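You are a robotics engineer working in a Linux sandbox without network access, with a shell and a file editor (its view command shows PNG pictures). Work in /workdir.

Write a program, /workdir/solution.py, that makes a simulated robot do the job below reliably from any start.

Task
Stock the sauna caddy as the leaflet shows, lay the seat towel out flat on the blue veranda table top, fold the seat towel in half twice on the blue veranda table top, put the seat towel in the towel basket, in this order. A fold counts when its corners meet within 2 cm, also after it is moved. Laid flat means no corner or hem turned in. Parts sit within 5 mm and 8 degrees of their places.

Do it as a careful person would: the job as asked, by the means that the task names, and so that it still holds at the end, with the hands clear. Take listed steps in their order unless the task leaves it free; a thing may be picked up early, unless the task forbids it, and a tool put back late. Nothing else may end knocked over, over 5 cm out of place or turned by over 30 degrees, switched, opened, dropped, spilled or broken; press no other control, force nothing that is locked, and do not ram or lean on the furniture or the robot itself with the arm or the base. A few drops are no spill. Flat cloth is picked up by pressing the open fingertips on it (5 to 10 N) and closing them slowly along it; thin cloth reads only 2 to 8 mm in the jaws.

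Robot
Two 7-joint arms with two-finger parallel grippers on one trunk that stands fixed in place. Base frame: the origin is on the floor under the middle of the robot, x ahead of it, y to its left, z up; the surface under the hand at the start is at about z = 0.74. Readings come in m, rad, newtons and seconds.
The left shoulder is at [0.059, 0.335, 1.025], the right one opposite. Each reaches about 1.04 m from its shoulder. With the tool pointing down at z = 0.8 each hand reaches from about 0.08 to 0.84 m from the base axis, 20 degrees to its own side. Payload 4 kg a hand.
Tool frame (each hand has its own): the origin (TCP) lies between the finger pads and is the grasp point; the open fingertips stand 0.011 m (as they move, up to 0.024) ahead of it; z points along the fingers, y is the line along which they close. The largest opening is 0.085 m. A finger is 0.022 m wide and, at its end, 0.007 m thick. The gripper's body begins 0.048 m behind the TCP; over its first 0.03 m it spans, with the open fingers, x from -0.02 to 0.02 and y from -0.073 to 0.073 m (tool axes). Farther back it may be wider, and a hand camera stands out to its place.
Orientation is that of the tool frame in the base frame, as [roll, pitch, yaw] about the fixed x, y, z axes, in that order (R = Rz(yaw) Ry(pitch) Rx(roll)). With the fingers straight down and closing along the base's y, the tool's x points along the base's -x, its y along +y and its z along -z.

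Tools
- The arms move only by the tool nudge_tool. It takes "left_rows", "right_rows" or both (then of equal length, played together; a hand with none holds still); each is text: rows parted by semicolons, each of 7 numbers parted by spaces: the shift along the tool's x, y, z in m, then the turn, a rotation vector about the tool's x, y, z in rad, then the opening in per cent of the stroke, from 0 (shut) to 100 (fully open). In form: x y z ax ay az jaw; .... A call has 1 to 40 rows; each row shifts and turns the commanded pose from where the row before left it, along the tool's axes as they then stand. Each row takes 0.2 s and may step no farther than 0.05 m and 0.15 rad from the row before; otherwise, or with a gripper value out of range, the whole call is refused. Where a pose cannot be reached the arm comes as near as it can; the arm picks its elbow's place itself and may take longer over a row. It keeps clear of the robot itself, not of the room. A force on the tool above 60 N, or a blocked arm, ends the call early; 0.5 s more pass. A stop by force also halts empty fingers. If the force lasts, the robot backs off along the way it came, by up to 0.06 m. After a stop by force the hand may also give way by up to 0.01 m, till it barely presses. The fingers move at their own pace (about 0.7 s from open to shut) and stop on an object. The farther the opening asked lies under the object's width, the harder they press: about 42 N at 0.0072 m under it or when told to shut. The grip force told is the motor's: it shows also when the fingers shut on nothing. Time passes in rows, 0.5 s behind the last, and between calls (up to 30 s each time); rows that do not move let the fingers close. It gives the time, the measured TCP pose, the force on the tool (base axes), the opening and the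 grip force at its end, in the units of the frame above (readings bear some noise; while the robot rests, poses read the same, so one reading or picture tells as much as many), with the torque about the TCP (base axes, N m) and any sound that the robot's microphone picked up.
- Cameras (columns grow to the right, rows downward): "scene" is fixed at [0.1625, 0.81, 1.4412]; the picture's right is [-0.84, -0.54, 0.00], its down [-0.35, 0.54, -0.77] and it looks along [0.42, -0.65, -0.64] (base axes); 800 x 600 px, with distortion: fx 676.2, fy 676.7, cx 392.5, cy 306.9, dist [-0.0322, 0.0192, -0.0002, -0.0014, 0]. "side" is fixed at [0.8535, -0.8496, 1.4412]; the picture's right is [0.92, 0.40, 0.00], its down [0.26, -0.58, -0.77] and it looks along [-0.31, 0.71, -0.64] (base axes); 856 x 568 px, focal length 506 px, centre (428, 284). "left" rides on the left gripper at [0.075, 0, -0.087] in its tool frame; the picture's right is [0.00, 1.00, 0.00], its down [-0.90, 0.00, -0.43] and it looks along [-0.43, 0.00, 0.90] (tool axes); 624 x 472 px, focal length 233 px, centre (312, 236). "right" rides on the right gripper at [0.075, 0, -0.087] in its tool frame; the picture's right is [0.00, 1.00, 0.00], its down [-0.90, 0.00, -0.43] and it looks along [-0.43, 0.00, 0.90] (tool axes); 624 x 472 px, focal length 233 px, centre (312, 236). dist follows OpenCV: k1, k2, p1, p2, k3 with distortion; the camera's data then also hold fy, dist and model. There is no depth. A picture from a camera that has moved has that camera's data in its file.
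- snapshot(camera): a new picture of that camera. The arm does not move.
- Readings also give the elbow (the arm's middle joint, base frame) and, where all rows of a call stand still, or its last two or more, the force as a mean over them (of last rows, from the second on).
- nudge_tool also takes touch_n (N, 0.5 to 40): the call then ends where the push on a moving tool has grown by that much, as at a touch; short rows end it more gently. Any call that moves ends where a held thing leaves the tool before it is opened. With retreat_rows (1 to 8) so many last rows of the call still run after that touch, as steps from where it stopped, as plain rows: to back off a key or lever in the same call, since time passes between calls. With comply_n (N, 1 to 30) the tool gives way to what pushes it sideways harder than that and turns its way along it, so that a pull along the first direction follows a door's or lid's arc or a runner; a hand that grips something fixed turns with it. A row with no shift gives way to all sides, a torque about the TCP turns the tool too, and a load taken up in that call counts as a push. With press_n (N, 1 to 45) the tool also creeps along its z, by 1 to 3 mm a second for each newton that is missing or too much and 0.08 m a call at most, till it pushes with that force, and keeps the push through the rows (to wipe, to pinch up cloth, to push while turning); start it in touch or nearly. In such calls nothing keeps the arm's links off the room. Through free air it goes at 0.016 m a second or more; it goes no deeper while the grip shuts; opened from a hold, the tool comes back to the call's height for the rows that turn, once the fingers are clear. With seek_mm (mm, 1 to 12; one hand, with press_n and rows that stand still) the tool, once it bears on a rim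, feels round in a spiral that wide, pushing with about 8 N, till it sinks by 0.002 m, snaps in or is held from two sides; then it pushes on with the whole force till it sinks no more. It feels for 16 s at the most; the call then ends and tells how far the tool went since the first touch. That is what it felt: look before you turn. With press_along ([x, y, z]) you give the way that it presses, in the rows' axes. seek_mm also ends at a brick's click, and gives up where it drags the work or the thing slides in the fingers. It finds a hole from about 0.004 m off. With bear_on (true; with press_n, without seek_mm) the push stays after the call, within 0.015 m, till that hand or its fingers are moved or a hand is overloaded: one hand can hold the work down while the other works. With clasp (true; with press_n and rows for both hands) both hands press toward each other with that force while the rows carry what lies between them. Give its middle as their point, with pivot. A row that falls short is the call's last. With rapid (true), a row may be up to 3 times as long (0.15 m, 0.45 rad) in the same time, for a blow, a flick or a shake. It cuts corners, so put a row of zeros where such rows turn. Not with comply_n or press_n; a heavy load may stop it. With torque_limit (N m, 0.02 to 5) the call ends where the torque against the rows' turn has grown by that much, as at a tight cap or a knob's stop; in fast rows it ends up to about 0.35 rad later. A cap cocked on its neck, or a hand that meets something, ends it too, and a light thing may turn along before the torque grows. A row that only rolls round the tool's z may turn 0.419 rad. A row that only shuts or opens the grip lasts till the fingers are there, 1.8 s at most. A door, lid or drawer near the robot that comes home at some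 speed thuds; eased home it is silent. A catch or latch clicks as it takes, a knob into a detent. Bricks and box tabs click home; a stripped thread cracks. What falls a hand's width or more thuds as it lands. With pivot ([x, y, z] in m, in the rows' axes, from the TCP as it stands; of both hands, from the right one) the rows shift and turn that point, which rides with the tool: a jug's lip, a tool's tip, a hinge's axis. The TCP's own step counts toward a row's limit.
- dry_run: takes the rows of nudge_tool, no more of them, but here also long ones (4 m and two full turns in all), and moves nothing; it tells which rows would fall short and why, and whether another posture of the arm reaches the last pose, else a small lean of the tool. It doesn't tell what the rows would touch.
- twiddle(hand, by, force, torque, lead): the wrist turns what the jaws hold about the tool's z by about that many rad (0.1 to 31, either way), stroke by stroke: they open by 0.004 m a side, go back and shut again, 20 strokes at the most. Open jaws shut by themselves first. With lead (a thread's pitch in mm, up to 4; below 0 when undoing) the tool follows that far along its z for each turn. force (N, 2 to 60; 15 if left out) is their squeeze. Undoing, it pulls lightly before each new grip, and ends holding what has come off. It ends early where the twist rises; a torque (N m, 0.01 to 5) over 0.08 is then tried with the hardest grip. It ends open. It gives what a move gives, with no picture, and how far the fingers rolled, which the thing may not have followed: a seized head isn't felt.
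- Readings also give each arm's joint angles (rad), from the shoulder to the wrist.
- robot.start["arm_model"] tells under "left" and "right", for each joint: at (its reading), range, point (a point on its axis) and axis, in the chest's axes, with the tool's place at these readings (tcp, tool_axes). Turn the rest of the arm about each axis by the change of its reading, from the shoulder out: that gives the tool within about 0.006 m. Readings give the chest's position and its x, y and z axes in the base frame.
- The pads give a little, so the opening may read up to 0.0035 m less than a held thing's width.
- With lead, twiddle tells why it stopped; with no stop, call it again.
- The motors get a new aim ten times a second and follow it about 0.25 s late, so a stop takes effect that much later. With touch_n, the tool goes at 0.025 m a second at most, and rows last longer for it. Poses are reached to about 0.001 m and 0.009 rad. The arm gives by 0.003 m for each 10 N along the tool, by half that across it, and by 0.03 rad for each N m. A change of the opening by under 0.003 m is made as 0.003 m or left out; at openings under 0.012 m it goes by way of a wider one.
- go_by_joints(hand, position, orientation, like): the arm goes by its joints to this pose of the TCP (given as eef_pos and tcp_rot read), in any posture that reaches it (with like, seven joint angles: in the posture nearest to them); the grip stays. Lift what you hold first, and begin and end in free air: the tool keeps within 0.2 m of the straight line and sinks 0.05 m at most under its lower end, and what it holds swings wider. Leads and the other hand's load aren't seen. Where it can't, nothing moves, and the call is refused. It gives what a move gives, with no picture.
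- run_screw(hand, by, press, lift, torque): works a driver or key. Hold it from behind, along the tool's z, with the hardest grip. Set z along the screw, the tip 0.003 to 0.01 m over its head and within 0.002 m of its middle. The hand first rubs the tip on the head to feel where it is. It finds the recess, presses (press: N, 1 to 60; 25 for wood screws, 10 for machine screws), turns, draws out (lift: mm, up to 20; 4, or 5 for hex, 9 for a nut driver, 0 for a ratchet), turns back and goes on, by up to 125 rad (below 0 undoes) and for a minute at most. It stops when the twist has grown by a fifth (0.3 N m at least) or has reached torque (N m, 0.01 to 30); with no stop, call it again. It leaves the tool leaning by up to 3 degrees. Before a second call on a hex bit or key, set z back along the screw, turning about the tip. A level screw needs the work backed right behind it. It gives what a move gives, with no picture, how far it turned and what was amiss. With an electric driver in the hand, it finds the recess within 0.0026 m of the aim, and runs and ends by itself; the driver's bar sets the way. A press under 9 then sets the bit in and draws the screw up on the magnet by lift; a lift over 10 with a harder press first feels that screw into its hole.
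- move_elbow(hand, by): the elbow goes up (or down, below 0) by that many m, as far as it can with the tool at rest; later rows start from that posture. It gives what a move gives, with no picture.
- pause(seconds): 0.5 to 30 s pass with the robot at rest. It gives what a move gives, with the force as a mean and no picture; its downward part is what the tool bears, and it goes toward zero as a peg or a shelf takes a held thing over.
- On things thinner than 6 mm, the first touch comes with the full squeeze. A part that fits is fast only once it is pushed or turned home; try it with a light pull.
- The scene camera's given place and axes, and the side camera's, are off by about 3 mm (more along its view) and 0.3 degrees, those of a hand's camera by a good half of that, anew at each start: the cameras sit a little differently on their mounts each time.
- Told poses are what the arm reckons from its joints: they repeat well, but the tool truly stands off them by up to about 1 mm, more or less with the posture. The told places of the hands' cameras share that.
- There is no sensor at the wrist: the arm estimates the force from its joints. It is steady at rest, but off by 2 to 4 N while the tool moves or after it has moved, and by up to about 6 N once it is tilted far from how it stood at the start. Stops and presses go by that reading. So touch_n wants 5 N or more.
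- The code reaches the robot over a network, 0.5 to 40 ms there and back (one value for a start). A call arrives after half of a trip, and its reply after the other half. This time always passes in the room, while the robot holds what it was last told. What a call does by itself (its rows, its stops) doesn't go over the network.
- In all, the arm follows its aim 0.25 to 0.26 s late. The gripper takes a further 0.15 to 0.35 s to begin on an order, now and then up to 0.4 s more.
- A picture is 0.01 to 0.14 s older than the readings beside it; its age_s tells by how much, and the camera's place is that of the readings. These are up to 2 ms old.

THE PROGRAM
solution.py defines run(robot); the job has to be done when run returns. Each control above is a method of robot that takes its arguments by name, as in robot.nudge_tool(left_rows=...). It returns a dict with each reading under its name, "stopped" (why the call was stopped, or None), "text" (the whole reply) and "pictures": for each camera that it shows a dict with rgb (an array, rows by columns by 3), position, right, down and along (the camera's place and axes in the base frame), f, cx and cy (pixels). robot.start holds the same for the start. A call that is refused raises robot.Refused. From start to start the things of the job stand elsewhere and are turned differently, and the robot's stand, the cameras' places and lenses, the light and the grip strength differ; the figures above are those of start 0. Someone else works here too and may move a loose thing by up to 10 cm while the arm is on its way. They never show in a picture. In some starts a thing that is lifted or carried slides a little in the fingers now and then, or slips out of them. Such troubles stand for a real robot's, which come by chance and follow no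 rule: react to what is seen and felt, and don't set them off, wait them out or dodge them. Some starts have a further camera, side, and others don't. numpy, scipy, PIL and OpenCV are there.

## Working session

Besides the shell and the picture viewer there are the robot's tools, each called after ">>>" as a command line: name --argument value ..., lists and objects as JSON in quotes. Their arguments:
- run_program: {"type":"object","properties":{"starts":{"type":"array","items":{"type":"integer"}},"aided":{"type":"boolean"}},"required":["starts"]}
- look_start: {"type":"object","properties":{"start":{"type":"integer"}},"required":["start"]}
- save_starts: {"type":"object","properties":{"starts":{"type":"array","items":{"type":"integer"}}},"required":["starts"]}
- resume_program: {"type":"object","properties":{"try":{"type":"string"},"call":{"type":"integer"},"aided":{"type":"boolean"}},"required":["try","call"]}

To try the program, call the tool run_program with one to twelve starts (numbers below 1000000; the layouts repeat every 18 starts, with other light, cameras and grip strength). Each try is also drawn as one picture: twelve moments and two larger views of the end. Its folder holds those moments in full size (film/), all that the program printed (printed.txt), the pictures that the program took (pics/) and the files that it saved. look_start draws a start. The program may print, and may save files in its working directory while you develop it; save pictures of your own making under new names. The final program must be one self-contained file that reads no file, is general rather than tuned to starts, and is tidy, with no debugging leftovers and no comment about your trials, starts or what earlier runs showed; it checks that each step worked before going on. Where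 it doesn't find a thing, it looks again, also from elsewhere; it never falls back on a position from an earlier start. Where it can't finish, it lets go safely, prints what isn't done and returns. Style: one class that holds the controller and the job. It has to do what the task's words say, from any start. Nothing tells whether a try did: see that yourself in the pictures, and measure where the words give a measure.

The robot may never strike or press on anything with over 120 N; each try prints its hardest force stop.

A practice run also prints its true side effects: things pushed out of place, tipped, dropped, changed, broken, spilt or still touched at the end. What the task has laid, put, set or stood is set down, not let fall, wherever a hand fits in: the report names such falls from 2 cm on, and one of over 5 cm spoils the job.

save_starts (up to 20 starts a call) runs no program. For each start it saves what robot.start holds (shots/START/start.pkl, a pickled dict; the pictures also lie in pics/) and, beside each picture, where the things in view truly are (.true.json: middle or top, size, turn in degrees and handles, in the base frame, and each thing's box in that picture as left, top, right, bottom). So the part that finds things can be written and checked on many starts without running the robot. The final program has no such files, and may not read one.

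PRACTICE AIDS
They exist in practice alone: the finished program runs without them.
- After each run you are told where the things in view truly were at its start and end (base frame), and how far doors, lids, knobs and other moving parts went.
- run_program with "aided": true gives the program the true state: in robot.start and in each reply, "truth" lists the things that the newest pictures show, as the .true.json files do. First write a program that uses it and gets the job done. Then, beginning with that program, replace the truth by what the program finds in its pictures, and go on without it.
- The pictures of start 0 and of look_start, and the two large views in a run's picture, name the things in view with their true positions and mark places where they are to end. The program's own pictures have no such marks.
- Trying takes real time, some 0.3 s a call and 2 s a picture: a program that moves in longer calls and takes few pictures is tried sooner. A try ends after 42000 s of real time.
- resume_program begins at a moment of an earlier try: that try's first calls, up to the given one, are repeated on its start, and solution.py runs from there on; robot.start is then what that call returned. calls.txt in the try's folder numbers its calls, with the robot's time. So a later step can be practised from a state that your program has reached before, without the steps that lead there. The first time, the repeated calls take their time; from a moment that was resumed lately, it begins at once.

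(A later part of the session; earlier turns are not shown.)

```bash
cd /workdir/dev; cat whole.py; sed -n 1,560p core.py
```

```text
"""whole job with logs"""
from ex import *
import os
class W(R):
    LIMIT = 3600
    ROUNDS = 14; DEPTH = 0.046; SWEEP0 = ((0.012, 0.009), (0.034, 0.009)); SWEEP2 = ((0.004, 0.014), (0.004, 0.05)); SKEW = 0.0; OVER1 = -0.003; ASIDE = 0.011; OVER2 = -0.004; DIAG = 0.77
    MARGIN = 0.06; INSET1 = 0.06; TAUT = 0.002; INSET2 = 0.07; JPIN = 0.046; LOW = 0.0015; ARCH = (0.0,); LIP2 = False; BRISK = (False, False)
    FLING = ((0.12, 0.02), (0.22, 0.09), (0.28, 0.19), (0.31, 0.25))
    def inspect(s, tag, corners):
        c = s.true_corners(tag)
        if tag != 'flat':
            d = cdist(c, c) + np.eye(4)
            s.note('==', tag, spread(c) if tag == 'quarter' else np.sort(np.round(1000 * d.min(1)))[::2])
        s.note('AT', tag, s.robot.n)
    def pinch(s, *a, **k):
        ok = super().pinch(*a, **k); s.save(); return ok
    def finish(s):
        s.look_down('right', s.basket[:2], 0.95); s.park('right'); c = s.true_corners('stowed'); t = s.truth()
        way = unit(c.mean(0)[:2] - t['centre'][:2])
        s.note('== stowed', spread(c), 'dir', round(np.degrees(wrap(bearing(way) - s.basket[2] + bearing(TOWEL)))), 'centre', np.round(1000 * within(s.basket, t['centre'][:2])))
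def main(j):
    k = counter()
    j.__dict__.update(v := dict(ALTERNATE=k % 2 == 1, INSET2=(0.07, 0.055)[k // 2 % 2])); j.note('VAR', v)
    j.home('right')
    ok = j.stock_caddy(); j.note('STOCKED', ok)
    j.park('left')
    if ok and j.find_site():
        done = j.tend_towel()
        if done: j.finish()
        print('done', done)
run = guard(main, W)
"""Stock the sauna caddy, then spread the seat towel, fold it twice and put it in its basket."""
from collections import namedtuple
from itertools import product

import cv2
import numpy as np
from scipy.optimize import least_squares
from scipy.spatial.distance import cdist
from scipy.spatial.transform import Rotation

TABLE = 0.74
STROKE = 0.085
UP = np.array([0.0, 0.0, 1.0])
SIDE = {"left": 1.0, "right": -1.0}
OTHER = {"left": "right", "right": "left"}
SHOULDER = {"left": np.array([0.06, 0.335, 1.025]), "right": np.array([0.06, -0.335, 1.025])}
UPPER_ARM, FOREARM = 0.421, 0.314
POSTURE = [-0.2, 0.35, -0.5, 1.45, 0.2, 1.4, 2.4]

# A hand's pose. At yaw 0 the fingers close along y and the camera is on the robot's side;
# pitch leans the fingers away from the camera, roll leans them to the left.
Pose = namedtuple("Pose", "x y z yaw pitch roll gap", defaults=(0.0, 0.0, STROKE))

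# Where both hands hold the towel: their middle, the fingertips' height over the table, the direction
# from the right hand to the left one, their distance, and how far the fingers lean forward across that line.
Hold = namedtuple("Hold", "x y lift angle span tilt", defaults=(0.0,))

# A round part: its outline as (radius, height) from the foot up, the colour of each stretch of the
# outline and of the top, the height of the fingertips on it, and its hole in the caddy's axes.
Part = namedtuple("Part", "name outline colours tips hole")
CAN = ((0.024, 0), (0.0265, 0.004), (0.0265, 0.083), (0.024, 0.092))
BOTTLE = ((0.017, 0), (0.017, 0.033), (0.017, 0.055), (0.017, 0.063), (0.0105, 0.074), (0.0115, 0.077), (0.0115, 0.09))
POT = ((0.0205, 0), (0.0205, 0.04), (0.021, 0.041), (0.021, 0.052))
SOAP = ((0.022, 0), (0.023, 0.002), (0.023, 0.034), (0.0215, 0.036))
BRUSH = ((0.0225, 0), (0.0225, 0.015), (0.024, 0.017), (0.024, 0.03), (0.011, 0.037), (0.011, 0.052),
         (0.0155, 0.054), (0.0155, 0.062), (0.012, 0.066))
PARTS = (  # in the leaflet's order
    Part("first can", CAN, (None, "red", None, "metal"), 0.05, (-0.035, 0.12)),
    Part("second can", CAN, (None, "red", None, "metal"), 0.05, (0.035, 0.12)),
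    Part("green bottle", BOTTLE, ("green", None, "green", "green", None, "black", "black"), 0.036, (0.035, 0.043)),
    Part("brown bottle", BOTTLE, ("brown", None, "brown", "brown", None, "black", "black"), 0.036, (-0.035, 0.043)),
    Part("balm pot", POT, ("white", None, "blue", "blue"), 0.026, (0.035, -0.034)),
    Part("grey bottle", BOTTLE, ("grey", None, "grey", "grey", None, "black", "black"), 0.036, (-0.035, -0.034)),
    Part("soap", SOAP, (None, "yellow", None, "yellow"), 0.0215, (-0.035, -0.111)),
    Part("brush", BRUSH, (None,) + ("wood",) * 8, 0.0215, (0.035, -0.111)),
)
CADDY_SIZE = (0.144, 0.32)
CADDY_TOP = TABLE + 0.022
CADDY_FLOOR = TABLE + 0.008
HOLE_PLAY = 0.0015
TALLEST = TABLE + 0.1
LEAFLET = (0.181, 0.42, 0.265)  # depth, width and height of the leaning sheet
BASKET = (0.275, 0.225, 0.04)
TABLE_DEPTH = 0.69
TOWEL = (0.43, 0.33)
STRIPE_PITCH = 0.068
CELL = 0.0015  # the grain of the towel's maps
LEAN = 0.5  # how far the fingers lean forward as they let a pinch go, so that it unfolds outward
LAYER = 0.0024
LIP = 0.018  # how much of a hem stands between the fingers once it is turned up
PAGE_TURN = np.array([(-12, 0), (-8, 0), (-4, 0), (0, 0), (3, 0), (6, 4), (9, 8), (12, 12), (15, 12), (18, 11.5), (21, 11), (21, 11)]) / 1000
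PIN = 0.072  # how far inside a tip the cloth is pinned for ironing
SKIM = 0.004  # how far over the cloth the ironing finger passes
HEAPED, SMOOTHED, HALVED, QUARTERED = range(4)
SQUARE = np.array([(-0.5, -0.5), (0.5, -0.5), (0.5, 0.5), (-0.5, 0.5)])

# Cloth as seen from above: its outline (counter-clockwise) and area, a map of its red stripes with the
# place of that map's first cell, and whether the picture's border cuts it.
Cloth = namedtuple("Cloth", "outline area origin red cut")

# A hem as a polyline with the cloth on its left, the length of cloth that hangs from it, and how whole it looks.
Hem = namedtuple("Hem", "line drop merit")

# Colours as the middle and the spread of log(red / green), log(blue / green) and log(brightness).
COLOURS = {
    "table": ((-0.42, 0.26, -0.7), (0.14, 0.09, 0.6)), "black": ((0.06, -0.03, -1.45), (0.14, 0.12, 0.4)),
    "blue": ((-0.42, 0.41, -0.22), (0.15, 0.09, 0.25)), "brown": ((0.37, -0.28, -1.2), (0.14, 0.2, 0.4)),
    "green": ((-0.53, -0.42, -1.1), (0.16, 0.18, 0.45)), "grey": ((-0.02, 0.03, -0.8), (0.09, 0.08, 0.35)),
    "metal": ((0.32, -0.3, -0.55), (0.18, 0.24, 0.35)), "red": ((1.1, 0.27, -0.7), (0.35, 0.16, 0.4)),
    "white": ((0.02, -0.03, -0.45), (0.08, 0.08, 0.45)), "wood": ((0.33, -0.5, -0.3), (0.08, 0.11, 0.4)),
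    "yellow": ((0.07, -0.52, -0.2), (0.09, 0.2, 0.3)),
}


def spin(angle):
    """The matrix that turns plane vectors by an angle."""
    c, s = np.cos(angle), np.sin(angle)
    return np.array([[c, -s], [s, c]])


def heading(angle):
    return np.stack([np.cos(angle), np.sin(angle)], -1)


def bearing(vector):
    return np.arctan2(vector[1], vector[0])


def wrap(angle):
    return (angle + np.pi) % (2 * np.pi) - np.pi


def unit(vectors):
    return vectors / np.maximum(np.linalg.norm(vectors, axis=-1, keepdims=True), 1e-12)


def raised(points, z):
    """Plane points as space points at a height."""
    points = np.asarray(points, float)
    return np.concatenate([points, np.broadcast_to(z, points.shape[:-1])[..., None]], -1)


def tool_axes(pose):
    return Rotation.from_euler("ZYX", [pose.yaw, -pose.pitch, pose.roll]).as_matrix() * [-1, 1, -1]


def tip_reach(gap):
    """How far the fingertips stand ahead of the grasp point."""
    return np.sqrt(0.057 ** 2 - (max(gap, 0.0) / 2 - 0.005) ** 2) - 0.0325


def hand_boxes(gap):
    """The hand as boxes (low corner, high corner) in the tool's axes; the first six are the fingers."""
    tip, half = tip_reach(gap), max(gap, 0.0) / 2
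    finger = [((-0.011, half, tip - 0.042), (0.011, half + 0.015, tip)),
              ((-0.02, half + 0.004, tip - 0.062), (0.02, half + 0.034, tip - 0.04)),
              ((-0.02, 0.0, -0.1), (0.02, 0.058 + half / 3, -0.048))]
    mirrored = [((a[0], -b[1], a[2]), (b[0], -a[1], b[2])) for a, b in finger]
    body = [((-0.058, -0.025, -0.12), (0.0, 0.025, -0.079)), ((-0.04, -0.04, -0.2), (0.04, 0.04, -0.098)),
            ((0.066, -0.016, -0.115), (0.102, 0.016, -0.079)), ((0.0, -0.047, -0.175), (0.082, 0.047, -0.132))]
    return np.array(finger + mirrored + body)


def box_points(boxes, spacing):
    """Points that fill boxes, corners included."""
    clouds = []
    for low, high in boxes:
        ticks = [np.linspace(a, b, 2 + int((b - a) / spacing)) for a, b in zip(low, high)]
        clouds.append(np.stack(np.meshgrid(*ticks), -1).reshape(-1, 3))
    return np.vstack(clouds)


def radius(part):
    return max(r for r, _ in part.outline)


def height(part):
    return part.outline[-1][1]


def project(view, points):
    """Pixels (column, row) of space points."""
    local = (points - view["origin"]) @ view["axes"].T
    return view["centre"] + view["f"] * local[..., :2] / np.maximum(local[..., 2:], 1e-3)


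def on_plane(view, pixels, z):
    """Where the sight lines through pixels meet a level plane."""
    rays = raised((np.asarray(pixels, float) - view["centre"]) / view["f"], 1.0) @ view["axes"]
    return (view["origin"] + rays * (z - view["origin"][2]) / rays[..., 2:])[..., :2]


def sample(image, pixels):
    """An image's values at pixels; zero outside it."""
    flat = np.ascontiguousarray(pixels, np.float32).reshape(-1, 2)
    rows = -(-len(flat) // 1024)
    grid = np.resize(flat, (rows, 1024, 2))
    values = cv2.remap(image, grid, None, cv2.INTER_LINEAR, borderMode=cv2.BORDER_CONSTANT)
    return values.reshape(rows * 1024, -1)[:len(flat)].reshape(pixels.shape[:-1] + image.shape[2:])


def plane_grid(low, high, cell):
    """Plane points whose first index runs along x and whose second along y."""
    return np.stack(np.meshgrid(np.arange(low[0], high[0], cell), np.arange(low[1], high[1], cell), indexing="ij"), -1)


def remounted(view, mount):
    """The view with its camera shifted and turned on its mount."""
    told_origin, told_axes = view["told"]
    return dict(view, origin=told_origin + mount[:3] @ told_axes,
                axes=Rotation.from_rotvec(mount[3:]).as_matrix() @ told_axes)


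def image_normals(view, points, tangents):
    """Pixels of points on an edge, and the edge's normals in the picture."""
    pixels = project(view, points)
    along = unit(project(view, points + 1e-4 * tangents) - pixels)
    return pixels, along[:, ::-1] * [-1, 1]


def caddy_edges():
    """Points on the edges of the caddy's top, and tangents that have the wood on their left."""
    points, tangents = [], []
    corners = np.array([(-1, -1), (1, -1), (1, 1), (-1, 1)]) * CADDY_SIZE / 2
    for a, b in zip(corners, np.roll(corners, -1, 0)):
        shares = np.linspace(0.04, 0.96, int(np.linalg.norm(b - a) / 0.008))[:, None]
        points.append(a + shares * (b - a))
        tangents.append(unit(b - a) + 0 * shares)
    angles = np.linspace(0, 2 * np.pi, 24, endpoint=False)
    for part in PARTS:
        points.append(part.hole + (radius(part) + HOLE_PLAY) * heading(angles))
        tangents.append(heading(angles - np.pi / 2))
    return np.vstack(points), np.vstack(tangents)


def placed(frame, points):
    """Points given in the axes of a frame (x, y, yaw), in the base frame."""
    return frame[:2] + np.asarray(points) @ spin(frame[2]).T


def within(frame, points):
    """Points of the base frame in the axes of a frame."""
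    return (np.asarray(points) - frame[:2]) @ spin(frame[2])


def part_contour(part, foot, axis, eye):
    """The edges of a part that show from an eye point: points and tangents."""
    r, h = np.array(part.outline).T
    toward = eye - foot
    across = toward - axis * (toward @ axis)
    u = unit(across + 1e-9 * np.cross(axis, [0.3, 0.5, 0.8]))
    v = np.cross(axis, u)
    points, tangents = [], []
    angles = np.linspace(0, 2 * np.pi, 40, endpoint=False)[:, None]
    ring, round_ring = np.cos(angles) * u + np.sin(angles) * v, np.cos(angles) * v - np.sin(angles) * u
    slopes = np.arctan2(np.diff(r), np.diff(h))
    for i in range(len(r)):
        if i in (0, len(r) - 1) or slopes[i - 1] - slopes[i] > 0.2:
            points.append(foot + h[i] * axis + r[i] * ring)
            tangents.append(round_ring)
    for i in np.flatnonzero((np.abs(slopes) < 0.05) & (np.diff(h) > 0.005)):
        if np.linalg.norm(across) > r[i]:
            graze = np.arccos(r[i] / np.linalg.norm(across))
            levels = np.arange(h[i] + 0.002, h[i + 1], 0.004)[:, None]
            for angle in (graze, -graze):
                points.append(foot + levels * axis + r[i] * (np.cos(angle) * u + np.sin(angle) * v))
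                tangents.append(axis + 0 * levels)
    points, tangents = np.vstack(points), np.vstack(tangents)
    sight = points[:, None] - foot + np.linspace(0.001, 0.1, 50)[:, None] * unit(eye - points)[:, None]
    level = sight @ axis
    spread = np.linalg.norm(sight - level[..., None] * axis, axis=-1)
    shown = ~np.any(spread < np.interp(level, h, r, left=0, right=0) - 0.0004, axis=1)
    return points[shown], tangents[shown]


def likeness(view, colour):
    """How much each pixel looks like a colour rather than like the table or anything else (0 to 1)."""
    def density(name):
        middle, spread = np.float32(COLOURS[name])
        return np.exp(-0.5 * np.sum(((view["tint"] - middle) / spread) ** 2, axis=-1))

    if colour not in view:
        view[colour] = density(colour) / (density(colour) + (colour != "table") * density("table") + 0.05)
    return view[colour]


def part_skin(part):
    """Spots on a part: colour, radius, angle from the viewer's side, height, outward and upward normal."""
    spots = [(part.colours[-1], 0.65 * part.outline[-1][0], angle, height(part), 0.0, 1.0) for angle in range(6)]
    for (r0, h0), (r1, h1), colour in zip(part.outline, part.outline[1:], part.colours):
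        length = np.hypot(r1 - r0, h1 - h0)
        for share in ((0.5,) if length < 0.02 else (0.2, 0.5, 0.8)) if colour else ():
            spots += [(colour, r0 + share * (r1 - r0), angle, h0 + share * (h1 - h0), (h1 - h0) / length, (r0 - r1) / length)
                      for angle in (-0.8, 0.0, 0.8)]
    return spots


def colour_match(views, part, feet):
    """How well the pictures show a part's colours where it would stand on each of the feet (0 to 1)."""
    total, weights = 0.0, 0.0
    for view in views:
        toward = view["origin"] - feet
        azimuth, toward = np.arctan2(toward[..., 1], toward[..., 0]), unit(toward)
        for colour, r, angle, h, outward, upward in part_skin(part):
            out = heading(azimuth + angle)
            pixels = project(view, feet + raised(r * out, h))
            facing = np.maximum(np.sum(raised(outward * out, upward) * toward, axis=-1) - 0.15, 0)
            weight = facing * sample(view["free"], pixels) * (0.3 if colour in ("black", "metal") else 1.0)
            weight = weight * (sample(view["rgb"], pixels).min(-1) < 0.8)  # glare tells nothing
            total, weights = total + weight * sample(likeness(view, colour), pixels), weights + weight
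    return (total + 0.3) / (weights + 1.0)


def ring_match(views, part, grid, cell):
    """How well the pictures show a part's top and widest rim as circles round each point of a grid."""
    total, weights = 0.0, 0.0
    for r, h in {part.outline[-1], max(part.outline)}:
        patch = plane_grid((-20 * cell,) * 2, (20.5 * cell,) * 2, cell)
        ring = np.exp(-0.5 * ((np.linalg.norm(patch, axis=-1) - r) / (0.6 * cell)) ** 2)
        ring, double = np.float32(ring / ring.sum()), np.float32(2 * np.arctan2(patch[..., 1], patch[..., 0]))
        for view in views:
            pixels = project(view, raised(grid, TABLE + h))
            gx, gy = np.gradient(sample(view["soft"], pixels), axis=(0, 1))
            free = sample(view["free"], pixels)
            scale = free / (np.sum(gx * gx + gy * gy, axis=-1) + 0.03 ** 2)
            total = total + (cv2.filter2D(scale * np.sum(gx * gx - gy * gy, axis=-1), -1, ring * np.cos(double))
                             + cv2.filter2D(scale * np.sum(2 * gx * gy, axis=-1), -1, ring * np.sin(double)))
            weights = weights + cv2.filter2D(free, -1, ring)
    return total / (weights + 1.0)


def peaks(image, count, spacing):
    """Indices of an image's highest local maxima."""
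    image = np.float32(image)
    found = np.argwhere(image == cv2.dilate(image, np.ones((2 * spacing + 1,) * 2, np.uint8)))
    return tuple(found[np.argsort(-image[tuple(found.T)])[:count]].T)


def edge_support(view, points, tangents, shifts):
    """How much of an outline, moved by each of the shifts, lies on the picture's edges, and how much is in view."""
    _, normals = image_normals(view, points, tangents)
    pixels = project(view, points + shifts[:, None])
    gx, gy = sample(view["gx"], pixels), sample(view["gy"], pixels)
    across = np.linalg.norm(gx * normals[:, :1] + gy * normals[:, 1:], axis=-1)
    along = np.linalg.norm(gx * normals[:, 1:] - gy * normals[:, :1], axis=-1)
    strength = np.maximum(across - along, 0)
    free = sample(view["free"], pixels)
    return np.mean(free * strength / (strength + 0.04), axis=1), free.mean(1)


def locate_part(views, part, foot, span):
    """Lay an upright part's outline on the pictures' edges, up to a span from a foot. Returns foot and support."""
    for reach, cell in ((span, max(span / 12, 0.001)), (max(span / 10, 0.001), 0.00025)):
        shifts = raised(plane_grid((-reach, -reach), (reach + cell / 2,) * 2, cell).reshape(-1, 2), 0.0)
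        on_edges, in_view = np.sum([edge_support(view, *part_contour(part, foot, UP, view["origin"]), shifts)
                                    for view in views], axis=0)
        support = on_edges / np.maximum(in_view, 0.4 * len(views))
        foot = foot + shifts[np.argmax(support)]
    return foot, support.max()


def rim(corners, count):
    """Points along a flat outline's sides, away from its corners, and directions that lead inward."""
    points, inward = [], []
    for a, b, c in zip(corners, np.roll(corners, -1, 0), np.roll(corners, -2, 0)):
        shares = np.linspace(0.12, 0.88, count)[:, None]
        points.append(a + shares * (b - a))
        inward.append(unit(c - b) + 0 * shares)
    return np.vstack(points), np.vstack(inward)


def fit_outline(views, shade, corners, low, high):
    """The frame (x, y, yaw) between two bounds in which a light rectangle stands out best, and how well."""
    points, inward = rim(np.array(corners), 6)
    images = [shade(view["soft"]) for view in views]
    for cell in (0.012, 0.004, 0.0015):
        shifts = raised(plane_grid(low, high, cell).reshape(-1, 1, 2), 0.0)
        best = (-1.0, None)
        for yaw in np.arange(low[2], high[2], 5 * cell):
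            turn = Rotation.from_rotvec(yaw * UP).as_matrix()
            total, weights = 0.0, 0.0
            for view, image in zip(views, images):
                inner, outer = (project(view, shifts + (points + way * (cell + 0.001) * inward) @ turn.T) for way in (1, -1))
                free = sample(view["free"], inner) * sample(view["free"], outer)
                total = total + np.sum(free * np.tanh(10 * (sample(image, inner) - sample(image, outer))), axis=1)
                weights = weights + free.sum(1)
            merit = total / (weights + 3.0 * len(views))
            if merit.max() > best[0]:
                best = merit.max(), np.r_[shifts[np.argmax(merit), 0, :2], yaw]
        low, high = (best[1] + way * cell * np.array([1.2, 1.2, 6]) for way in (-1, 1))
    return best[1], best[0]


def find_leaflet(views):
    depth, width, top = LEAFLET
    corners = [(0, -width / 2, TABLE), (depth, -width / 2, TABLE + top), (depth, width / 2, TABLE + top), (0, width / 2, TABLE)]
    return fit_outline(views, lambda soft: soft.min(-1), corners, (0.5, -0.1, -0.4), (0.95, 0.7, 0.4))


def find_basket(views, low=(0.3, -0.65, -0.8), high=(0.8, -0.1, 0.8)):
    corners = np.array([(-0.5, -0.5, 1), (0.5, -0.5, 1), (0.5, 0.5, 1), (-0.5, 0.5, 1)]) * BASKET + TABLE * UP
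    return fit_outline(views, lambda soft: soft[..., 0] - 0.5 * soft[..., 2], corners, low, high)


def warmth(view, grid, z=TABLE + 0.003):
    """For the points of a level grid: log(red / blue), log(red / green), red, and whether they are in view."""
    pixels = project(view, raised(grid, z))
    red, green, blue = np.moveaxis(np.log(sample(view["rgb"], pixels) + 0.02), -1, 0)
    return cv2.GaussianBlur(red - blue, (0, 0), 0.8), red - green, np.exp(red), sample(view["free"], pixels) > 0.5


def table_front(view):
    """The x of the table's front edge, or None if too little of it shows."""
    grid = plane_grid((0.1, -0.4), (0.7, 0.4), 0.003)
    warm, _, _, shown = warmth(view, grid)
    blue = cv2.morphologyEx(np.uint8(shown & (warm < np.percentile(warm[shown], 8) + 0.3)), cv2.MORPH_OPEN, np.ones((9, 9)))
    first = blue.argmax(0)
    edge = grid[first[(first > 3) & shown[first - 3, np.arange(len(first))]], 0, 0]
    return np.percentile(edge, 30) if len(edge) > 40 else None


def map_cloth(view, grid, clear):
    """The largest red-striped thing that lies on the clear part of the blue table, or None."""
    warm, redness, light, shown = warmth(view, grid)
    clear = clear & shown
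    table = np.percentile(warm[clear], 20) if clear.any() else 0.0
    other = clear & (warm > table + 0.35)
    if other.sum() < 3000:
        return None
    lit = light > 0.38 * np.percentile(light[other], 95)  # the table is warm too where it lies in deep shadow
    mask = np.uint8(clear & lit & (warm > 0.4 * table + 0.6 * np.median(warm[other & lit])))
    mask = cv2.morphologyEx(cv2.morphologyEx(mask, cv2.MORPH_CLOSE, np.ones((3, 3))), cv2.MORPH_OPEN, np.ones((2, 2)))
    stripes = redness > np.median(redness[other & lit]) + 0.35
    contours = cv2.findContours(mask, cv2.RETR_EXTERNAL, cv2.CHAIN_APPROX_NONE)[0]
    for contour in sorted(contours, key=cv2.contourArea, reverse=True)[:3]:
        mask = cv2.drawContours(np.zeros_like(mask), [contour], 0, 1, cv2.FILLED)
        if np.sum(mask & stripes) > 100:
            return Cloth(grid[0, 0] + contour[:, 0, ::-1] * CELL, mask.sum() * CELL ** 2, grid[0, 0],
                         np.float32(mask & stripes), np.any(cv2.dilate(mask, np.ones((7, 7))) & ~shown))
    return None


def spaced(outline, step):
    """A closed outline's points at equal steps."""
    closed = np.vstack([outline, outline[:1]])
    way = np.r_[0, np.cumsum(np.linalg.norm(np.diff(closed, axis=0), axis=1))]
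    ticks = np.arange(0, way[-1], step)
    return np.stack([np.interp(ticks, way, column) for column in closed.T], -1)


def vertices(outline, play):
    """The corners of the polygon that follows an outline within some play."""
    return cv2.approxPolyDP(np.float32(outline), play, True)[:, 0].astype(float)


def leftward(vector):
    return unit(vector)[..., ::-1] * [-1, 1]


def red_along(cloth, line, depths):
    """For points along a polyline with the cloth on its left: whether red lies at any of some depths inside."""
    length = np.linalg.norm(np.diff(line, axis=0), axis=1).sum()
    probes = spaced(line, 0.002)[:int(length / 0.002) + 1, None] + np.array(depths)[:, None] * leftward(line[-1] - line[0])
    return sample(cloth.red, ((probes - cloth.origin) / CELL)[..., ::-1]).max(1) > 0.5


def leg(cloth, point, reach):
    """The way from a point of the outline to the one that lies a reach farther along it (or back, below 0)."""
    onward = np.roll(cloth.outline, -np.linalg.norm(cloth.outline - point, axis=1).argmin(), 0)[::int(np.sign(reach))]
    return onward[np.argmax(np.linalg.norm(onward - point, axis=1) > abs(reach))] - point


def bluntness(cloth, point, reaches):
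    """How far the outline is from a square corner with straight legs at a point (rad)."""
    ahead, behind = (np.array([bearing(leg(cloth, point, way * reach)) for reach in reaches]) for way in (1, -1))
    return np.abs(wrap(behind[:, None] - ahead - np.pi / 2)).max()


def find_hems(cloth):
    """Stretches of the outline that look like hems; the stripes run along the short hems and across the long ones."""
    corners = vertices(cloth.outline, 0.003)
    blunt = np.array([min(bluntness(cloth, corner, (0.025, 0.06)), 1.0) for corner in corners])
    hems = []
    for first in range(len(corners)):
        for count in range(2, min(len(corners), 10) + 1):
            chosen = (first + np.arange(count)) % len(corners)
            line = corners[chosen]
            chord = np.linalg.norm(line[-1] - line[0])
            if not 0.235 < chord < TOWEL[0] + 0.025 or np.any(unit(np.diff(line, axis=0)) @ unit(line[-1] - line[0]) < 0.7):
                continue
            flaws = 0.15 * blunt[chosen[[0, -1]]].sum() + 2 * np.abs((line - line[0]) @ leftward(line[-1] - line[0])).max()
            lined = red_along(cloth, line, np.arange(0.001, 0.022, 0.002)).mean()
            crossings = 0.002 * np.diff(np.flatnonzero(np.diff(np.int8(red_along(cloth, line, (0.012, 0.014)))) > 0))
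            if lined > 0.8 and chord < TOWEL[1] + 0.025:
                hems.append(Hem(line, TOWEL[0], chord / TOWEL[1] - flaws - (1 - lined)))
            elif chord > 0.8 * TOWEL[0] and np.sum(np.abs(crossings - STRIPE_PITCH) < 0.007) >= 4:
                hems.append(Hem(line, TOWEL[1], chord / TOWEL[0] - flaws))
    return hems


def find_corners(cloth):
    """Places where the outline shows one of the towel's own corners, and the way from each into the cloth."""
    found = []
    for point in vertices(cloth.outline, 0.003):
        ahead, behind = leg(cloth, point, 0.035), leg(cloth, point, -0.035)
        lined = [red_along(cloth, point + np.array(line), np.arange(0.001, 0.022, 0.002)).mean()
                 for line in ((0.15 * ahead, ahead), (behind, 0.15 * behind))]
        if bluntness(cloth, point, (0.018, 0.035)) < 0.45 and max(lined) > 0.85 and min(lined) < 0.7:
            found.append((point, unit(unit(ahead) + unit(behind))))
    return found


def find_tip(cloth, direction):
    """The outline's farthest point in a direction, and the way from there into the cloth."""
    tip = cloth.outline[np.argmax(cloth.outline @ direction)]
    ahead, behind = bearing(leg(cloth, tip, 0.035)), bearing(leg(cloth, tip, -0.035))
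    return tip, heading(ahead + (behind - ahead) % (2 * np.pi) / 2)


def fit_sheet(cloth):
    """The four corners of straight sides laid along the outline, and how far the outline strays from them."""
    points = spaced(cloth.outline, 0.003)
    corners = cv2.boxPoints(cv2.minAreaRect(np.float32(points))).astype(float)
    for _ in range(3):
        normals = leftward(np.roll(corners, -1, 0) - corners)
        nearest = np.abs(np.sum((points[:, None] - corners) * normals, axis=-1)).argmin(1)
        if np.bincount(nearest, minlength=4).min() < 5:
            break
        lines = np.array([cv2.fitLine(np.float32(1000 * points[nearest == side]), cv2.DIST_L1, 0, 0.01, 0.01)[:, 0]
                          for side in range(4)])
        normals = leftward(lines[:, :2])
        levels = np.sum(normals * lines[:, 2:], axis=1) / 1000
        corners = np.array([np.linalg.lstsq(normals[[side - 1, side]], levels[[side - 1, side]], rcond=None)[0]
                            for side in range(4)])
    strays = np.linalg.norm(spaced(corners, 0.002)[:, None] - points, axis=-1)
    return corners, max(strays.min(0).max(), strays.min(1).max())


def edges(corners, way):
    """A sheet's rear and front edge along a way, each from its right end to its left one."""
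    pairs = np.split(corners[np.argsort(corners @ way)], 2)
    return np.array([pair[np.argsort(pair @ leftward(way))] for pair in pairs])


def inset(edge, distance):
    """The point of an edge at a distance from its start, or from its end if the distance is below 0."""
    return edge[int(distance < 0)] + distance * unit(edge[1] - edge[0])


def plan_tow(start, way, end, along, least_x):
    """A bent path that brings a towed sheet from pointing one way to pointing along another: points, and the sheet's turns."""
    shares = np.linspace(0, 1, 25)[:, None]
    best = (np.inf, None)
    for reach, slip in product(np.arange(0.0, 0.35, 0.01), np.arange(0.4, 1.15, 0.1)):
        points = (1 - shares) ** 2 * start + 2 * shares * (1 - shares) * (end - reach * along @ spin(-slip)) + shares ** 2 * end
        turns = [0.0]
        for step in np.diff(points, axis=0):
            turns.append(turns[-1] + step @ leftward(way @ spin(-turns[-1])) / 0.2)
        miss = wrap(bearing(way) + turns[-1] - bearing(along))
        cost = miss ** 2 + 0.03 * slip ** 2 + 100 * max(0.0, min(least_x, start[0]) - points[:, 0].min()) ** 2
        if cost < best[0]:
            best = cost, (points, turns)
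    return best[1]


def hold_between(left, right):
    """The hold whose fingertips are at two points, given as x, y and height over the table."""
    return Hold(*(left + right) / 2, np.pi / 2 + wrap(bearing(left - right) - np.pi / 2), np.linalg.norm(left - right))


def forward(hold):
    return heading(hold.angle - np.pi / 2)


def wrist(pose):
    return pose[:3] - 0.31 * tool_axes(pose)[:, 2]


def forearm(hand, pose):
    """Points along a forearm whose elbow is up."""
    arm = wrist(pose) - SHOULDER[hand]
    span = np.linalg.norm(arm)
    along = min((span ** 2 + UPPER_ARM ** 2 - FOREARM ** 2) / (2 * span), UPPER_ARM)
    elbow = along * unit(arm) + np.sqrt(UPPER_ARM ** 2 - along ** 2) * unit(np.cross(arm, np.cross(UP, arm)))
    return SHOULDER[hand] + np.linspace(elbow, arm, 20)


def shifted(hold, step, rise=0.0):
    return hold._replace(x=hold.x + step[0], y=hold.y + step[1], lift=hold.lift + rise)
```

```bash
cd /workdir/dev; sed -n 560,970p core.py
```

```text
class SaunaJob:
    """The controller of both arms and the job that they do."""

    def __init__(self, robot):
        self.robot = robot
        self.state = robot.start
        self.mount = {hand: np.zeros(6) for hand in SIDE}
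        self.goal = {hand: Pose(0, 0, 0, 0.0) for hand in SIDE}
        for hand in SIDE:
            self.resync(hand)
        self.caddy = None
        self.leaflet = None
        self.basket = None
        self.front = None
        self.site = None
        self.hold = None
        self.twist = {}
        self.last_held = np.zeros(2)
        self.flipped = False
        self.stalled = 0
        self.loose = {}
        self.stocked = []

    # ---- arms ----

    def tool(self, hand):
        """The measured place and axes of a tool."""
        return (np.array(self.state[hand + "_eef_pos"]),
                Rotation.from_euler("xyz", self.state[hand + "_tcp_rot"]).as_matrix())

    def width(self, hand):
        return self.state[hand + "_gripper_width"]

    def resync(self, hand):
        """Take the measured pose as the hand's goal."""
        place, axes = self.tool(hand)
        yaw, pitch, roll = Rotation.from_matrix(axes * [-1, 1, -1]).as_euler("ZYX")
        old = self.goal[hand]
        self.goal[hand] = Pose(*place, old.yaw + wrap(yaw - old.yaw), -pitch, roll, old.gap)

    def move(self, paths, pace=0.045, rest=0, pressing=False, **options):
        """Lead each hand of `paths` through its list of poses. Returns whether they arrived.

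        Hands that are pressing stand off their goals, so they go on from the goals."""
        rows = {hand: [] for hand in paths}
        at = {hand: (np.array(self.goal[hand][:3]), tool_axes(self.goal[hand])) if pressing else self.tool(hand) for hand in paths}
        for leg in zip(*paths.values()):
            ends = dict(zip(paths, leg))
            count = max(int(np.ceil(max(np.linalg.norm(end[:3] - at[hand][0]) / pace,
                                        np.linalg.norm(np.subtract(end, self.goal[hand])[3:6]) / 0.12, 1)))
                        for hand, end in ends.items())
            for hand, end in ends.items():
                begin = np.array(self.goal[hand])
                begin[:3] = at[hand][0]
                for share in np.arange(1, count + 1) / count:
                    pose = Pose(*(begin + share * (end - begin)))
                    place, axes = at[hand]
                    at[hand] = np.array(pose[:3]), tool_axes(pose)
                    step = np.r_[(at[hand][0] - place) @ axes, Rotation.from_matrix(axes.T @ at[hand][1]).as_rotvec()]
                    rows[hand].append((step, end.gap))
                self.goal[hand] = end
        for hand in paths:
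            rows[hand] += [(np.zeros(6), self.goal[hand].gap)] * rest
        for first in range(0, len(rows[hand]), 40):
            texts = {hand + "_rows": "; ".join(" ".join(f"{v:.5f}" for v in step) + f" {100 * np.clip(gap / STROKE, 0, 1):.1f}"
                                               for step, gap in rows[hand][first:first + 40]) for hand in paths}
            self.state = self.robot.nudge_tool(**texts, **options)
            if self.state["stopped"] or "out of reach" in self.state["text"]:
                break
        arrived = not self.state["stopped"]
        for hand in paths:
            place, axes = self.tool(hand)
            miss = np.linalg.norm(place - at[hand][0])
            if self.state["stopped"] or miss > 0.01 or Rotation.from_matrix(axes.T @ at[hand][1]).magnitude() > 0.025:
                self.resync(hand)
            arrived = arrived and miss < 0.015
        return arrived

    def go(self, hand, *poses, **options):
        return self.move({hand: poses}, **options)

    def rise(self, hand, z):
        if self.goal[hand].z < z:
            self.go(hand, self.goal[hand]._replace(z=z))

    def set_gap(self, hand, gap, rest=1):
        """Move only the fingers."""
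        self.goal[hand] = self.goal[hand]._replace(gap=gap)
        row = f"0 0 0 0 0 0 {100 * np.clip(gap / STROKE, 0, 1):.1f}"
        self.state = self.robot.nudge_tool(**{hand + "_rows": "; ".join([row] * (1 + rest))})

    def wrist_yaw(self, hand, place, yaw):
        """The turn equal to yaw that the wrist can reach at a place, and how far it is from the wrist's ends."""
        azimuth = bearing(np.subtract(place[:2], SHOULDER[hand][:2]))
        wound = (SIDE[hand] * (yaw - azimuth) + 0.3) % (2 * np.pi) - 0.3
        return azimuth + SIDE[hand] * wound, min(wound - 0.12, 5.45 - wound)

    def spare_reach(self, hand, pose):
        """How far a pose lies inside what the arm's length and the wrist's bend allow."""
        arm = wrist(pose) - SHOULDER[hand]
        span = np.linalg.norm(arm)
        slant = np.arccos(np.clip((span ** 2 + FOREARM ** 2 - UPPER_ARM ** 2) / (2 * span * FOREARM), -1, 1))
        return min(0.728 - span, span - 0.245, 0.2 * (1.95 + slant - np.arccos(arm @ tool_axes(pose)[:, 2] / span)))

    def park_pose(self, hand):
        return Pose(0.4, 0.3 * SIDE[hand], 1.12, 0.2 * SIDE[hand], gap=self.goal[hand].gap)

    def home(self, hand):
        """Go to the parking place in the usual posture."""
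        pose = self.park_pose(hand)
        self.rise(hand, 1.05)
        self.state = self.robot.go_by_joints(hand=hand, position=list(pose[:3]), like=POSTURE,
                                             orientation=Rotation.from_matrix(tool_axes(pose)).as_euler("xyz").tolist())
        self.goal[hand] = pose
        self.resync(hand)

    # ---- pictures ----

    def look(self, hand):
        """A picture from a hand's camera, with its gradients and a mask of what the fingers leave free."""
        picture = self.robot.snapshot(camera=hand)["pictures"][hand]
        return self.make_view(hand, picture, self.tool(hand), self.width(hand))

    def make_view(self, hand, picture, tool, gap):
        rgb = np.asarray(picture["rgb"], np.float32) / 255
        told = np.array(picture["position"]), np.array([picture[key] for key in ("right", "down", "along")])
        view = remounted(dict(hand=hand, rgb=rgb, told=told, f=picture["f"], tool=tool,
                              centre=np.array([picture["cx"], picture["cy"]]) - 0.5), self.mount[hand])
        soft = view["soft"] = cv2.GaussianBlur(np.sqrt(rgb), (0, 0), 0.7)
        view["gx"], view["gy"] = (cv2.Sobel(soft, cv2.CV_32F, *order) / 8 for order in ((1, 0), (0, 1)))
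        logs = np.log(soft ** 2 + 0.02)
        view["tint"] = np.dstack([logs[..., 0] - logs[..., 1], logs[..., 2] - logs[..., 1], logs.max(-1)])
        free = np.ones(rgb.shape[:2], np.float32)
        for box in hand_boxes(gap)[:6]:
            corners = project(view, tool[0] + box_points([box], 1.0) @ tool[1].T)
            cv2.fillConvexPoly(free, cv2.convexHull(corners.astype(np.int32)), 0)
        view["free"] = cv2.erode(free, np.ones((9, 9), np.uint8), borderType=cv2.BORDER_CONSTANT, borderValue=0)
        return view

    # ---- the caddy ----

    def spot_caddy(self, view):
        """The caddy's frame by a match of its light top and dark holes, and how good the match is."""
        cell = 0.004
        grid = plane_grid(view["origin"][:2] - 0.6, view["origin"][:2] + 0.6, cell)
        pixels = project(view, raised(grid, CADDY_TOP))
        red = np.sqrt(cv2.GaussianBlur(view["rgb"][..., 0], (0, 0), 1.0))
        free = sample(view["free"], pixels)
        image = free * sample(red, pixels) + (1 - free) * 0.6
        patch = plane_grid((-0.184, -0.184), (0.186, 0.186), cell)
        best = (-1.0, None)
        for yaw in np.arange(0, 2 * np.pi, np.pi / 36):
            local = patch @ spin(yaw)
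            outside = (np.abs(local) - np.array(CADDY_SIZE) / 2).max(-1)
            wood = outside < 0
            for part in PARTS:
                wood &= np.linalg.norm(local - part.hole, axis=-1) > radius(part) + HOLE_PLAY
            counted = (outside < 0.012).astype(np.float32)
            stencil = counted * (wood - wood.sum() / counted.sum()).astype(np.float32)
            total, squares = (cv2.filter2D(values, -1, counted) for values in (image, image ** 2))
            spread = np.sqrt(np.maximum(squares - total ** 2 / counted.sum(), 0) + 0.002 * counted.sum())
            match = cv2.filter2D(image, -1, stencil) / (spread * np.linalg.norm(stencil))
            peak = np.unravel_index(np.argmax(match), match.shape)
            if match[peak] > best[0]:
                best = match[peak], np.r_[grid[peak], yaw]
        return best[1], best[0]

    def caddy_hits(self, view, frame, reach):
        """Where the caddy's edges show near their expected pixels: indices, pixels and normals."""
        points, tangents = caddy_edges()
        pixels, normals = image_normals(view, raised(placed(frame, points), CADDY_TOP), raised(tangents @ spin(frame[2]).T, 0))
        offsets = np.arange(-reach - 1, reach + 1.01, 0.5)
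        lines = pixels[:, None] + offsets[:, None] * normals[:, None]
        profile = sample(cv2.GaussianBlur(view["rgb"][..., 0], (0, 0), 0.6), lines)
        fall = profile[:, :-2] - profile[:, 2:]
        peak = 1 + np.argmax(fall[:, 1:-1], axis=1)
        before, at, after = (fall[np.arange(len(fall)), peak + k] for k in (-1, 0, 1))
        offset = offsets[peak + 1] + 0.25 * np.clip((after - before) / np.maximum(2 * at - before - after, 1e-6), -1, 1)
        clear = sample(view["free"], lines).min(1) > 0.5
        found = np.flatnonzero(clear & (at > 0.02) & (at >= before) & (at >= after))
        return found, (pixels + offset[:, None] * normals)[found], normals[found], clear.sum()

    def fit_caddy(self, views, frame, reaches=(5, 2.5, 1.5), calibrate=False):
        """Fit the caddy's frame to its edges, and the camera's mount too if asked. Returns frame and support."""
        hand, points = views[0]["hand"], caddy_edges()[0]
        values = np.r_[frame, 0.0, self.mount[hand]]
        free = 10 if calibrate else 4
        doubt = np.r_[0.02, 0.02, 0.2, 0.3, 0.002, 0.002, 0.004, [0.004] * 3]
        expected = np.r_[frame, np.zeros(7)]

        def misses(trial, hits, softness):
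            trial = np.r_[trial, values[free:]]
            rims = raised(placed(trial, points), CADDY_TOP)
            gaps = np.concatenate([((project(remounted(view, trial[4:]), rims[found]) - pixels) * normals).sum(1) + trial[3]
                                   for view, (found, pixels, normals, _) in zip(views, hits)])
            return np.r_[gaps / (1 + (gaps / softness) ** 2) ** 0.35, 0.6 * ((trial - expected) / doubt)[:free]]

        for reach in reaches:
            hits = [self.caddy_hits(remounted(view, values[4:]), values, reach) for view in views]
            fit = least_squares(misses, values[:free], args=(hits, reach / 4), x_scale=doubt[:free], max_nfev=15)
            values[:free] = fit.x
        support = np.sum(np.abs(misses(fit.x, hits, np.inf)[:-free]) < 0.7) / max(sum(hit[3] for hit in hits), 60)
        if calibrate and support > 0.5 and np.all(np.abs(values[4:]) < 4 * doubt[4:]):
            self.mount[hand] = values[4:]
        return values[:3], support

    def find_caddy(self, view):
        """The caddy's frame in a picture, tried both ways round, and its support."""
        frame = self.spot_caddy(view)[0]
        flipped = np.r_[placed(frame, (0, 0.009)), frame[2] + np.pi]
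        guesses = [frame, flipped] + ([] if self.caddy is None else [self.caddy])
        return max((self.fit_caddy([view], guess) for guess in guesses), key=lambda fit: fit[1])

    def calibrate(self, views):
        """See the caddy from three more sides, to learn its place and how the left camera truly sits."""
        views = list(views)
        base = self.wrist_yaw("left", self.caddy, bearing(self.caddy[:2] - SHOULDER["left"][:2]) + 0.25)[0]
        for turn, z in ((0.0, 0.97), (1.5, 0.92), (3.0, 0.95)):
            self.go("left", Pose(*self.caddy[:2], z, base + turn), rest=2)
            views.append(self.look("left"))
        frame, support = self.fit_caddy(views, self.caddy, (8, 4, 2, 1.5), calibrate=True)
        self.note("calibrated", frame, support, self.mount["left"] * 1000)
        if self.mount["left"].any():
            self.caddy = frame

    # ---- picking and placing ----

    def obstacles(self, spared):
        """All but one part, as upright posts: rows of x, y, radius, top."""
        posts = [(*place, radius(part), TABLE + height(part)) for part, place in self.loose.items() if part != spared]
        posts += [(*placed(self.caddy, part.hole), radius(part), CADDY_FLOOR + height(part))
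                  for part in self.stocked if part != spared]
        if self.leaflet is not None:
            face = plane_grid((0.0, -0.21), (0.181, 0.211), 0.015).reshape(-1, 2)
            posts += list(np.c_[placed(self.leaflet, face), np.full(len(face), 0.01), TABLE + 0.015 + 1.45 * face[:, 0]])
        if self.basket is not None:
            posts += [(*place, 0.005, TABLE + BASKET[2]) for place in spaced(placed(self.basket, SQUARE * BASKET[:2]), 0.01)]
            posts += [(*place, 0.003, CADDY_TOP) for place in spaced(placed(self.caddy, SQUARE * CADDY_SIZE), 0.01)]
        return np.array(posts).reshape(-1, 4)

    def clearance(self, pose, cloud, posts):
        """The least distance between a hand's points at a pose and the posts."""
        points = pose[:3] + cloud @ tool_axes(pose).T
        beside = np.linalg.norm(points[:, None, :2] - posts[:, :2], axis=-1) - posts[:, 2]
        return np.maximum(beside, points[:, None, 2] - posts[:, 3]).min(initial=1.0)

    def plan_grip(self, part, foot, pitches, play):
        """The pose in which the left hand best holds a part that stands at a place."""
        gap = 2 * radius(part) + 2 * play
        cloud = np.vstack([box_points(hand_boxes(gap)[:6], 0.012), box_points(hand_boxes(gap)[6:], 0.025)])
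        posts = self.obstacles(part)
        posts = posts[np.linalg.norm(posts[:, :2] - foot[:2], axis=1) < 0.2]
        best = (-np.inf, None)
        for pitch in pitches:
            level = foot[2] + part.tips + 0.011 * abs(np.sin(pitch)) + tip_reach(2 * radius(part)) * np.cos(pitch)
            for angle in np.arange(0, 2 * np.pi, np.pi / 24):
                yaw, slack = self.wrist_yaw("left", foot, angle)
                pose = Pose(*foot[:2], level, yaw, pitch, 0.0, gap)
                spare = self.spare_reach("left", pose._replace(z=level + TALLEST + 0.02 - TABLE))
                if slack > 0 and spare > 0:
                    merit = (min(self.clearance(pose, cloud, posts), 0.018) - 0.012 * abs(pitch)
                             - 0.0008 * abs(yaw - self.goal["left"].yaw) - 0.0004 * abs(yaw - 1.5))
                    if merit > best[0]:
                        best = merit, pose
        return best[1]

    def survey(self, turn):
        """Pictures of the table's left half; each turn takes them from other places."""
        views = []
        dx, dy = 0.05 * min(turn, 1) * heading(2.4 * turn)
        self.home("left")
        for x, y, pitch in ((0.38, 0.42, 0.2), (0.35, 0.26, 0.1), (0.38, 0.06, 0.2), (0.57, 0.1, 0.0), (0.58, 0.42, 0.0)):
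            place = np.array([x + dx, y + dy])
            self.go("left", Pose(*place, 1.07, max(bearing(place - SHOULDER["left"][:2]) + 0.25, 0.0), pitch), rest=1)
            views.append(self.look("left"))
        return views

    def find_parts(self, views):
        """Note where the parts stand that are not yet in the caddy."""
        grid = plane_grid((0.18, -0.25), (0.9, 0.76), 0.002)
        taken = (np.abs(within(self.caddy, grid)) < np.add(CADDY_SIZE, 0.03) / 2).all(-1)
        if self.leaflet is not None:
            local = within(self.leaflet, grid)
            taken |= (local[..., 0] > -0.01) & (np.abs(local[..., 1]) < LEAFLET[1] / 2)
        guesses = []
        for part in PARTS:
            if part not in self.stocked:
                rings = ring_match(views, part, grid, 0.002) * ~taken
                best = peaks(rings, 60, 5)
                feet = raised(grid[best], TABLE)
                for foot in feet[np.argsort(-rings[best] * (0.15 + colour_match(views, part, feet)))[:5]]:
                    foot, support = locate_part(views, part, foot, 0.005)
                    guesses.append((support ** 2 * colour_match(views, part, foot[None])[0], support, part, foot[:2]))
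        self.loose = {}
        for merit, support, part, place in sorted(guesses, key=lambda guess: -guess[0]):
            apart = all(np.linalg.norm(place - other) > 0.03 for other in self.loose.values())
            if part not in self.loose and apart and support > 0.3 and merit > 0.035:
                self.loose[part] = place
                self.note("found", part.name, place, round(support, 2), round(merit, 3))

    def take_stock(self, turn):
        """Find the caddy, the leaflet and the loose parts. Returns whether the caddy was found."""
        views = self.survey(turn)
        leaflet, contrast = find_leaflet(views)
        if contrast > 0.3:
            self.leaflet = leaflet
        caddy, support = max((self.find_caddy(view) for view in (views[0], views[-1])), key=lambda fit: fit[1])
        self.note("leaflet", leaflet, round(contrast, 2), "caddy", caddy, round(support, 2))
        if support < 0.45:
            return False
        self.caddy = caddy
        if not self.mount["left"].any():
            self.calibrate([views[0], views[-1]])
            views = [remounted(view, self.mount["left"]) for view in views]
        self.find_parts(views)
        return True

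    def holds(self, part):
        return abs(self.width("left") - 2 * radius(part) + 0.001) < 0.0035

    def pick(self, part):
        """Grip a standing part. Returns the hand's pose, or None if the part is not where it was."""
        foot = raised(self.loose[part], TABLE)
        grip = self.plan_grip(part, foot, (0.0, 0.2, -0.2, 0.35, -0.35), 0.008)
        if grip is None:
            return None
        hover = grip._replace(z=TALLEST + 0.045 + 0.04 * abs(grip.pitch))
        now = self.goal["left"]
        self.go("left", now._replace(z=max(now.z, hover.z)), hover, rest=1)
        seen, support = locate_part([self.look("left")], part, foot, 0.012)
        self.note("hover", part.name, np.round(grip, 3), np.round((seen - foot) * 1000, 1), round(support, 2))
        if support < 0.3:
            return None
        grip = grip._replace(x=seen[0], y=seen[1])
        self.go("left", grip._replace(z=hover.z - 0.015))
        if self.go("left", grip, touch_n=8):
            self.set_gap("left", 2 * radius(part) - 0.006)
            self.note("shut", self.width("left"), self.state["left_finger_force"])
            if self.holds(part):
                return self.goal["left"]
            self.set_gap("left", grip.gap)
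        self.go("left", self.goal["left"]._replace(z=hover.z))
        return None

    def check_caddy(self):
        """Look whether the caddy still stands where it stood, and follow it if it has moved a little."""
        frame, support = self.fit_caddy([self.look("left")], self.caddy, (4, 2, 1.5))
        self.note("caddy", np.round((frame - self.caddy) * 1000, 1), round(support, 2))
        if support > 0.4:
            self.caddy = frame
        return support > 0.25 and np.linalg.norm(frame[:2] - self.caddy[:2]) < 0.0015

    def seat(self, part, pose):
        """Lower the held part into its hole, feeling round it if the part meets the rim."""
        hole = placed(self.caddy, part.hole)
        for offset in ((0, 0), (0.002, 0), (-0.002, 0), (0, 0.002), (0, -0.002), (0.004, 0), (-0.004, 0)):
            x, y = placed(np.r_[hole, pose.yaw], offset)
            aim = pose._replace(x=x, y=y)
            self.go("left", self.goal["left"]._replace(z=pose.z + 0.024), aim._replace(z=pose.z + 0.024), rest=1)
            self.go("left", aim._replace(z=pose.z - 0.004), touch_n=6)
            self.note("down", offset, np.round((self.tool("left")[0] - aim[:3]) * 1000, 1))
            if self.tool("left")[0][2] < pose.z + 0.011:
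                return True
        return False

    def let_go(self, part):
        self.set_gap("left", 2 * radius(part) + 0.008)
        self.rise("left", TALLEST + 0.045 + 0.04 * abs(self.goal["left"].pitch))

    def stock(self, part):
        """Move a part from the table to its hole. Returns whether it sits there."""
        grip = self.pick(part)
        if grip is None:
            return False
        hole = raised(placed(self.caddy, part.hole), CADDY_FLOOR)
        pose = self.plan_grip(part, hole, (grip.pitch,), 0.004)
        lifted = grip._replace(z=grip.z + TALLEST + 0.012 - TABLE)
        if pose is not None and self.go("left", lifted) and self.holds(part):
            pose = pose._replace(gap=grip.gap)
            if self.go("left", pose._replace(z=lifted.z), rest=1) and self.holds(part) and self.check_caddy():
                x, y = placed(self.caddy, part.hole)
                self.go("left", pose._replace(x=x, y=y, z=pose.z + 0.035), rest=1)
                if self.holds(part) and self.check_caddy() and self.seat(part, pose):
                    self.let_go(part)
                    hole[:2] = placed(self.caddy, part.hole)
                    seen, support = locate_part([self.look("left")], part, hole, 0.006)
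                    self.note("after", np.round((seen - hole) * 1000, 1), round(support, 2))
                    return support > 0.25
        if self.holds(part):
            self.go("left", self.goal["left"]._replace(z=lifted.z), lifted, grip._replace(z=grip.z + 0.02))
            self.go("left", grip._replace(z=grip.z - 0.004), touch_n=6)
        self.let_go(part)
        return False

    def stock_caddy(self):
        """Put the parts in their holes in the leaflet's order, looking anew after each setback."""
        for turn in range(10):
            if self.take_stock(turn):
                for part in PARTS[len(self.stocked):]:
                    if part not in self.loose or not self.stock(part):
                        self.note("SETBACK", part.name)
                        break
                    del self.loose[part]
                    self.stocked.append(part)
                else:
                    return True
        return False

    # ---- seeing the towel ----
```

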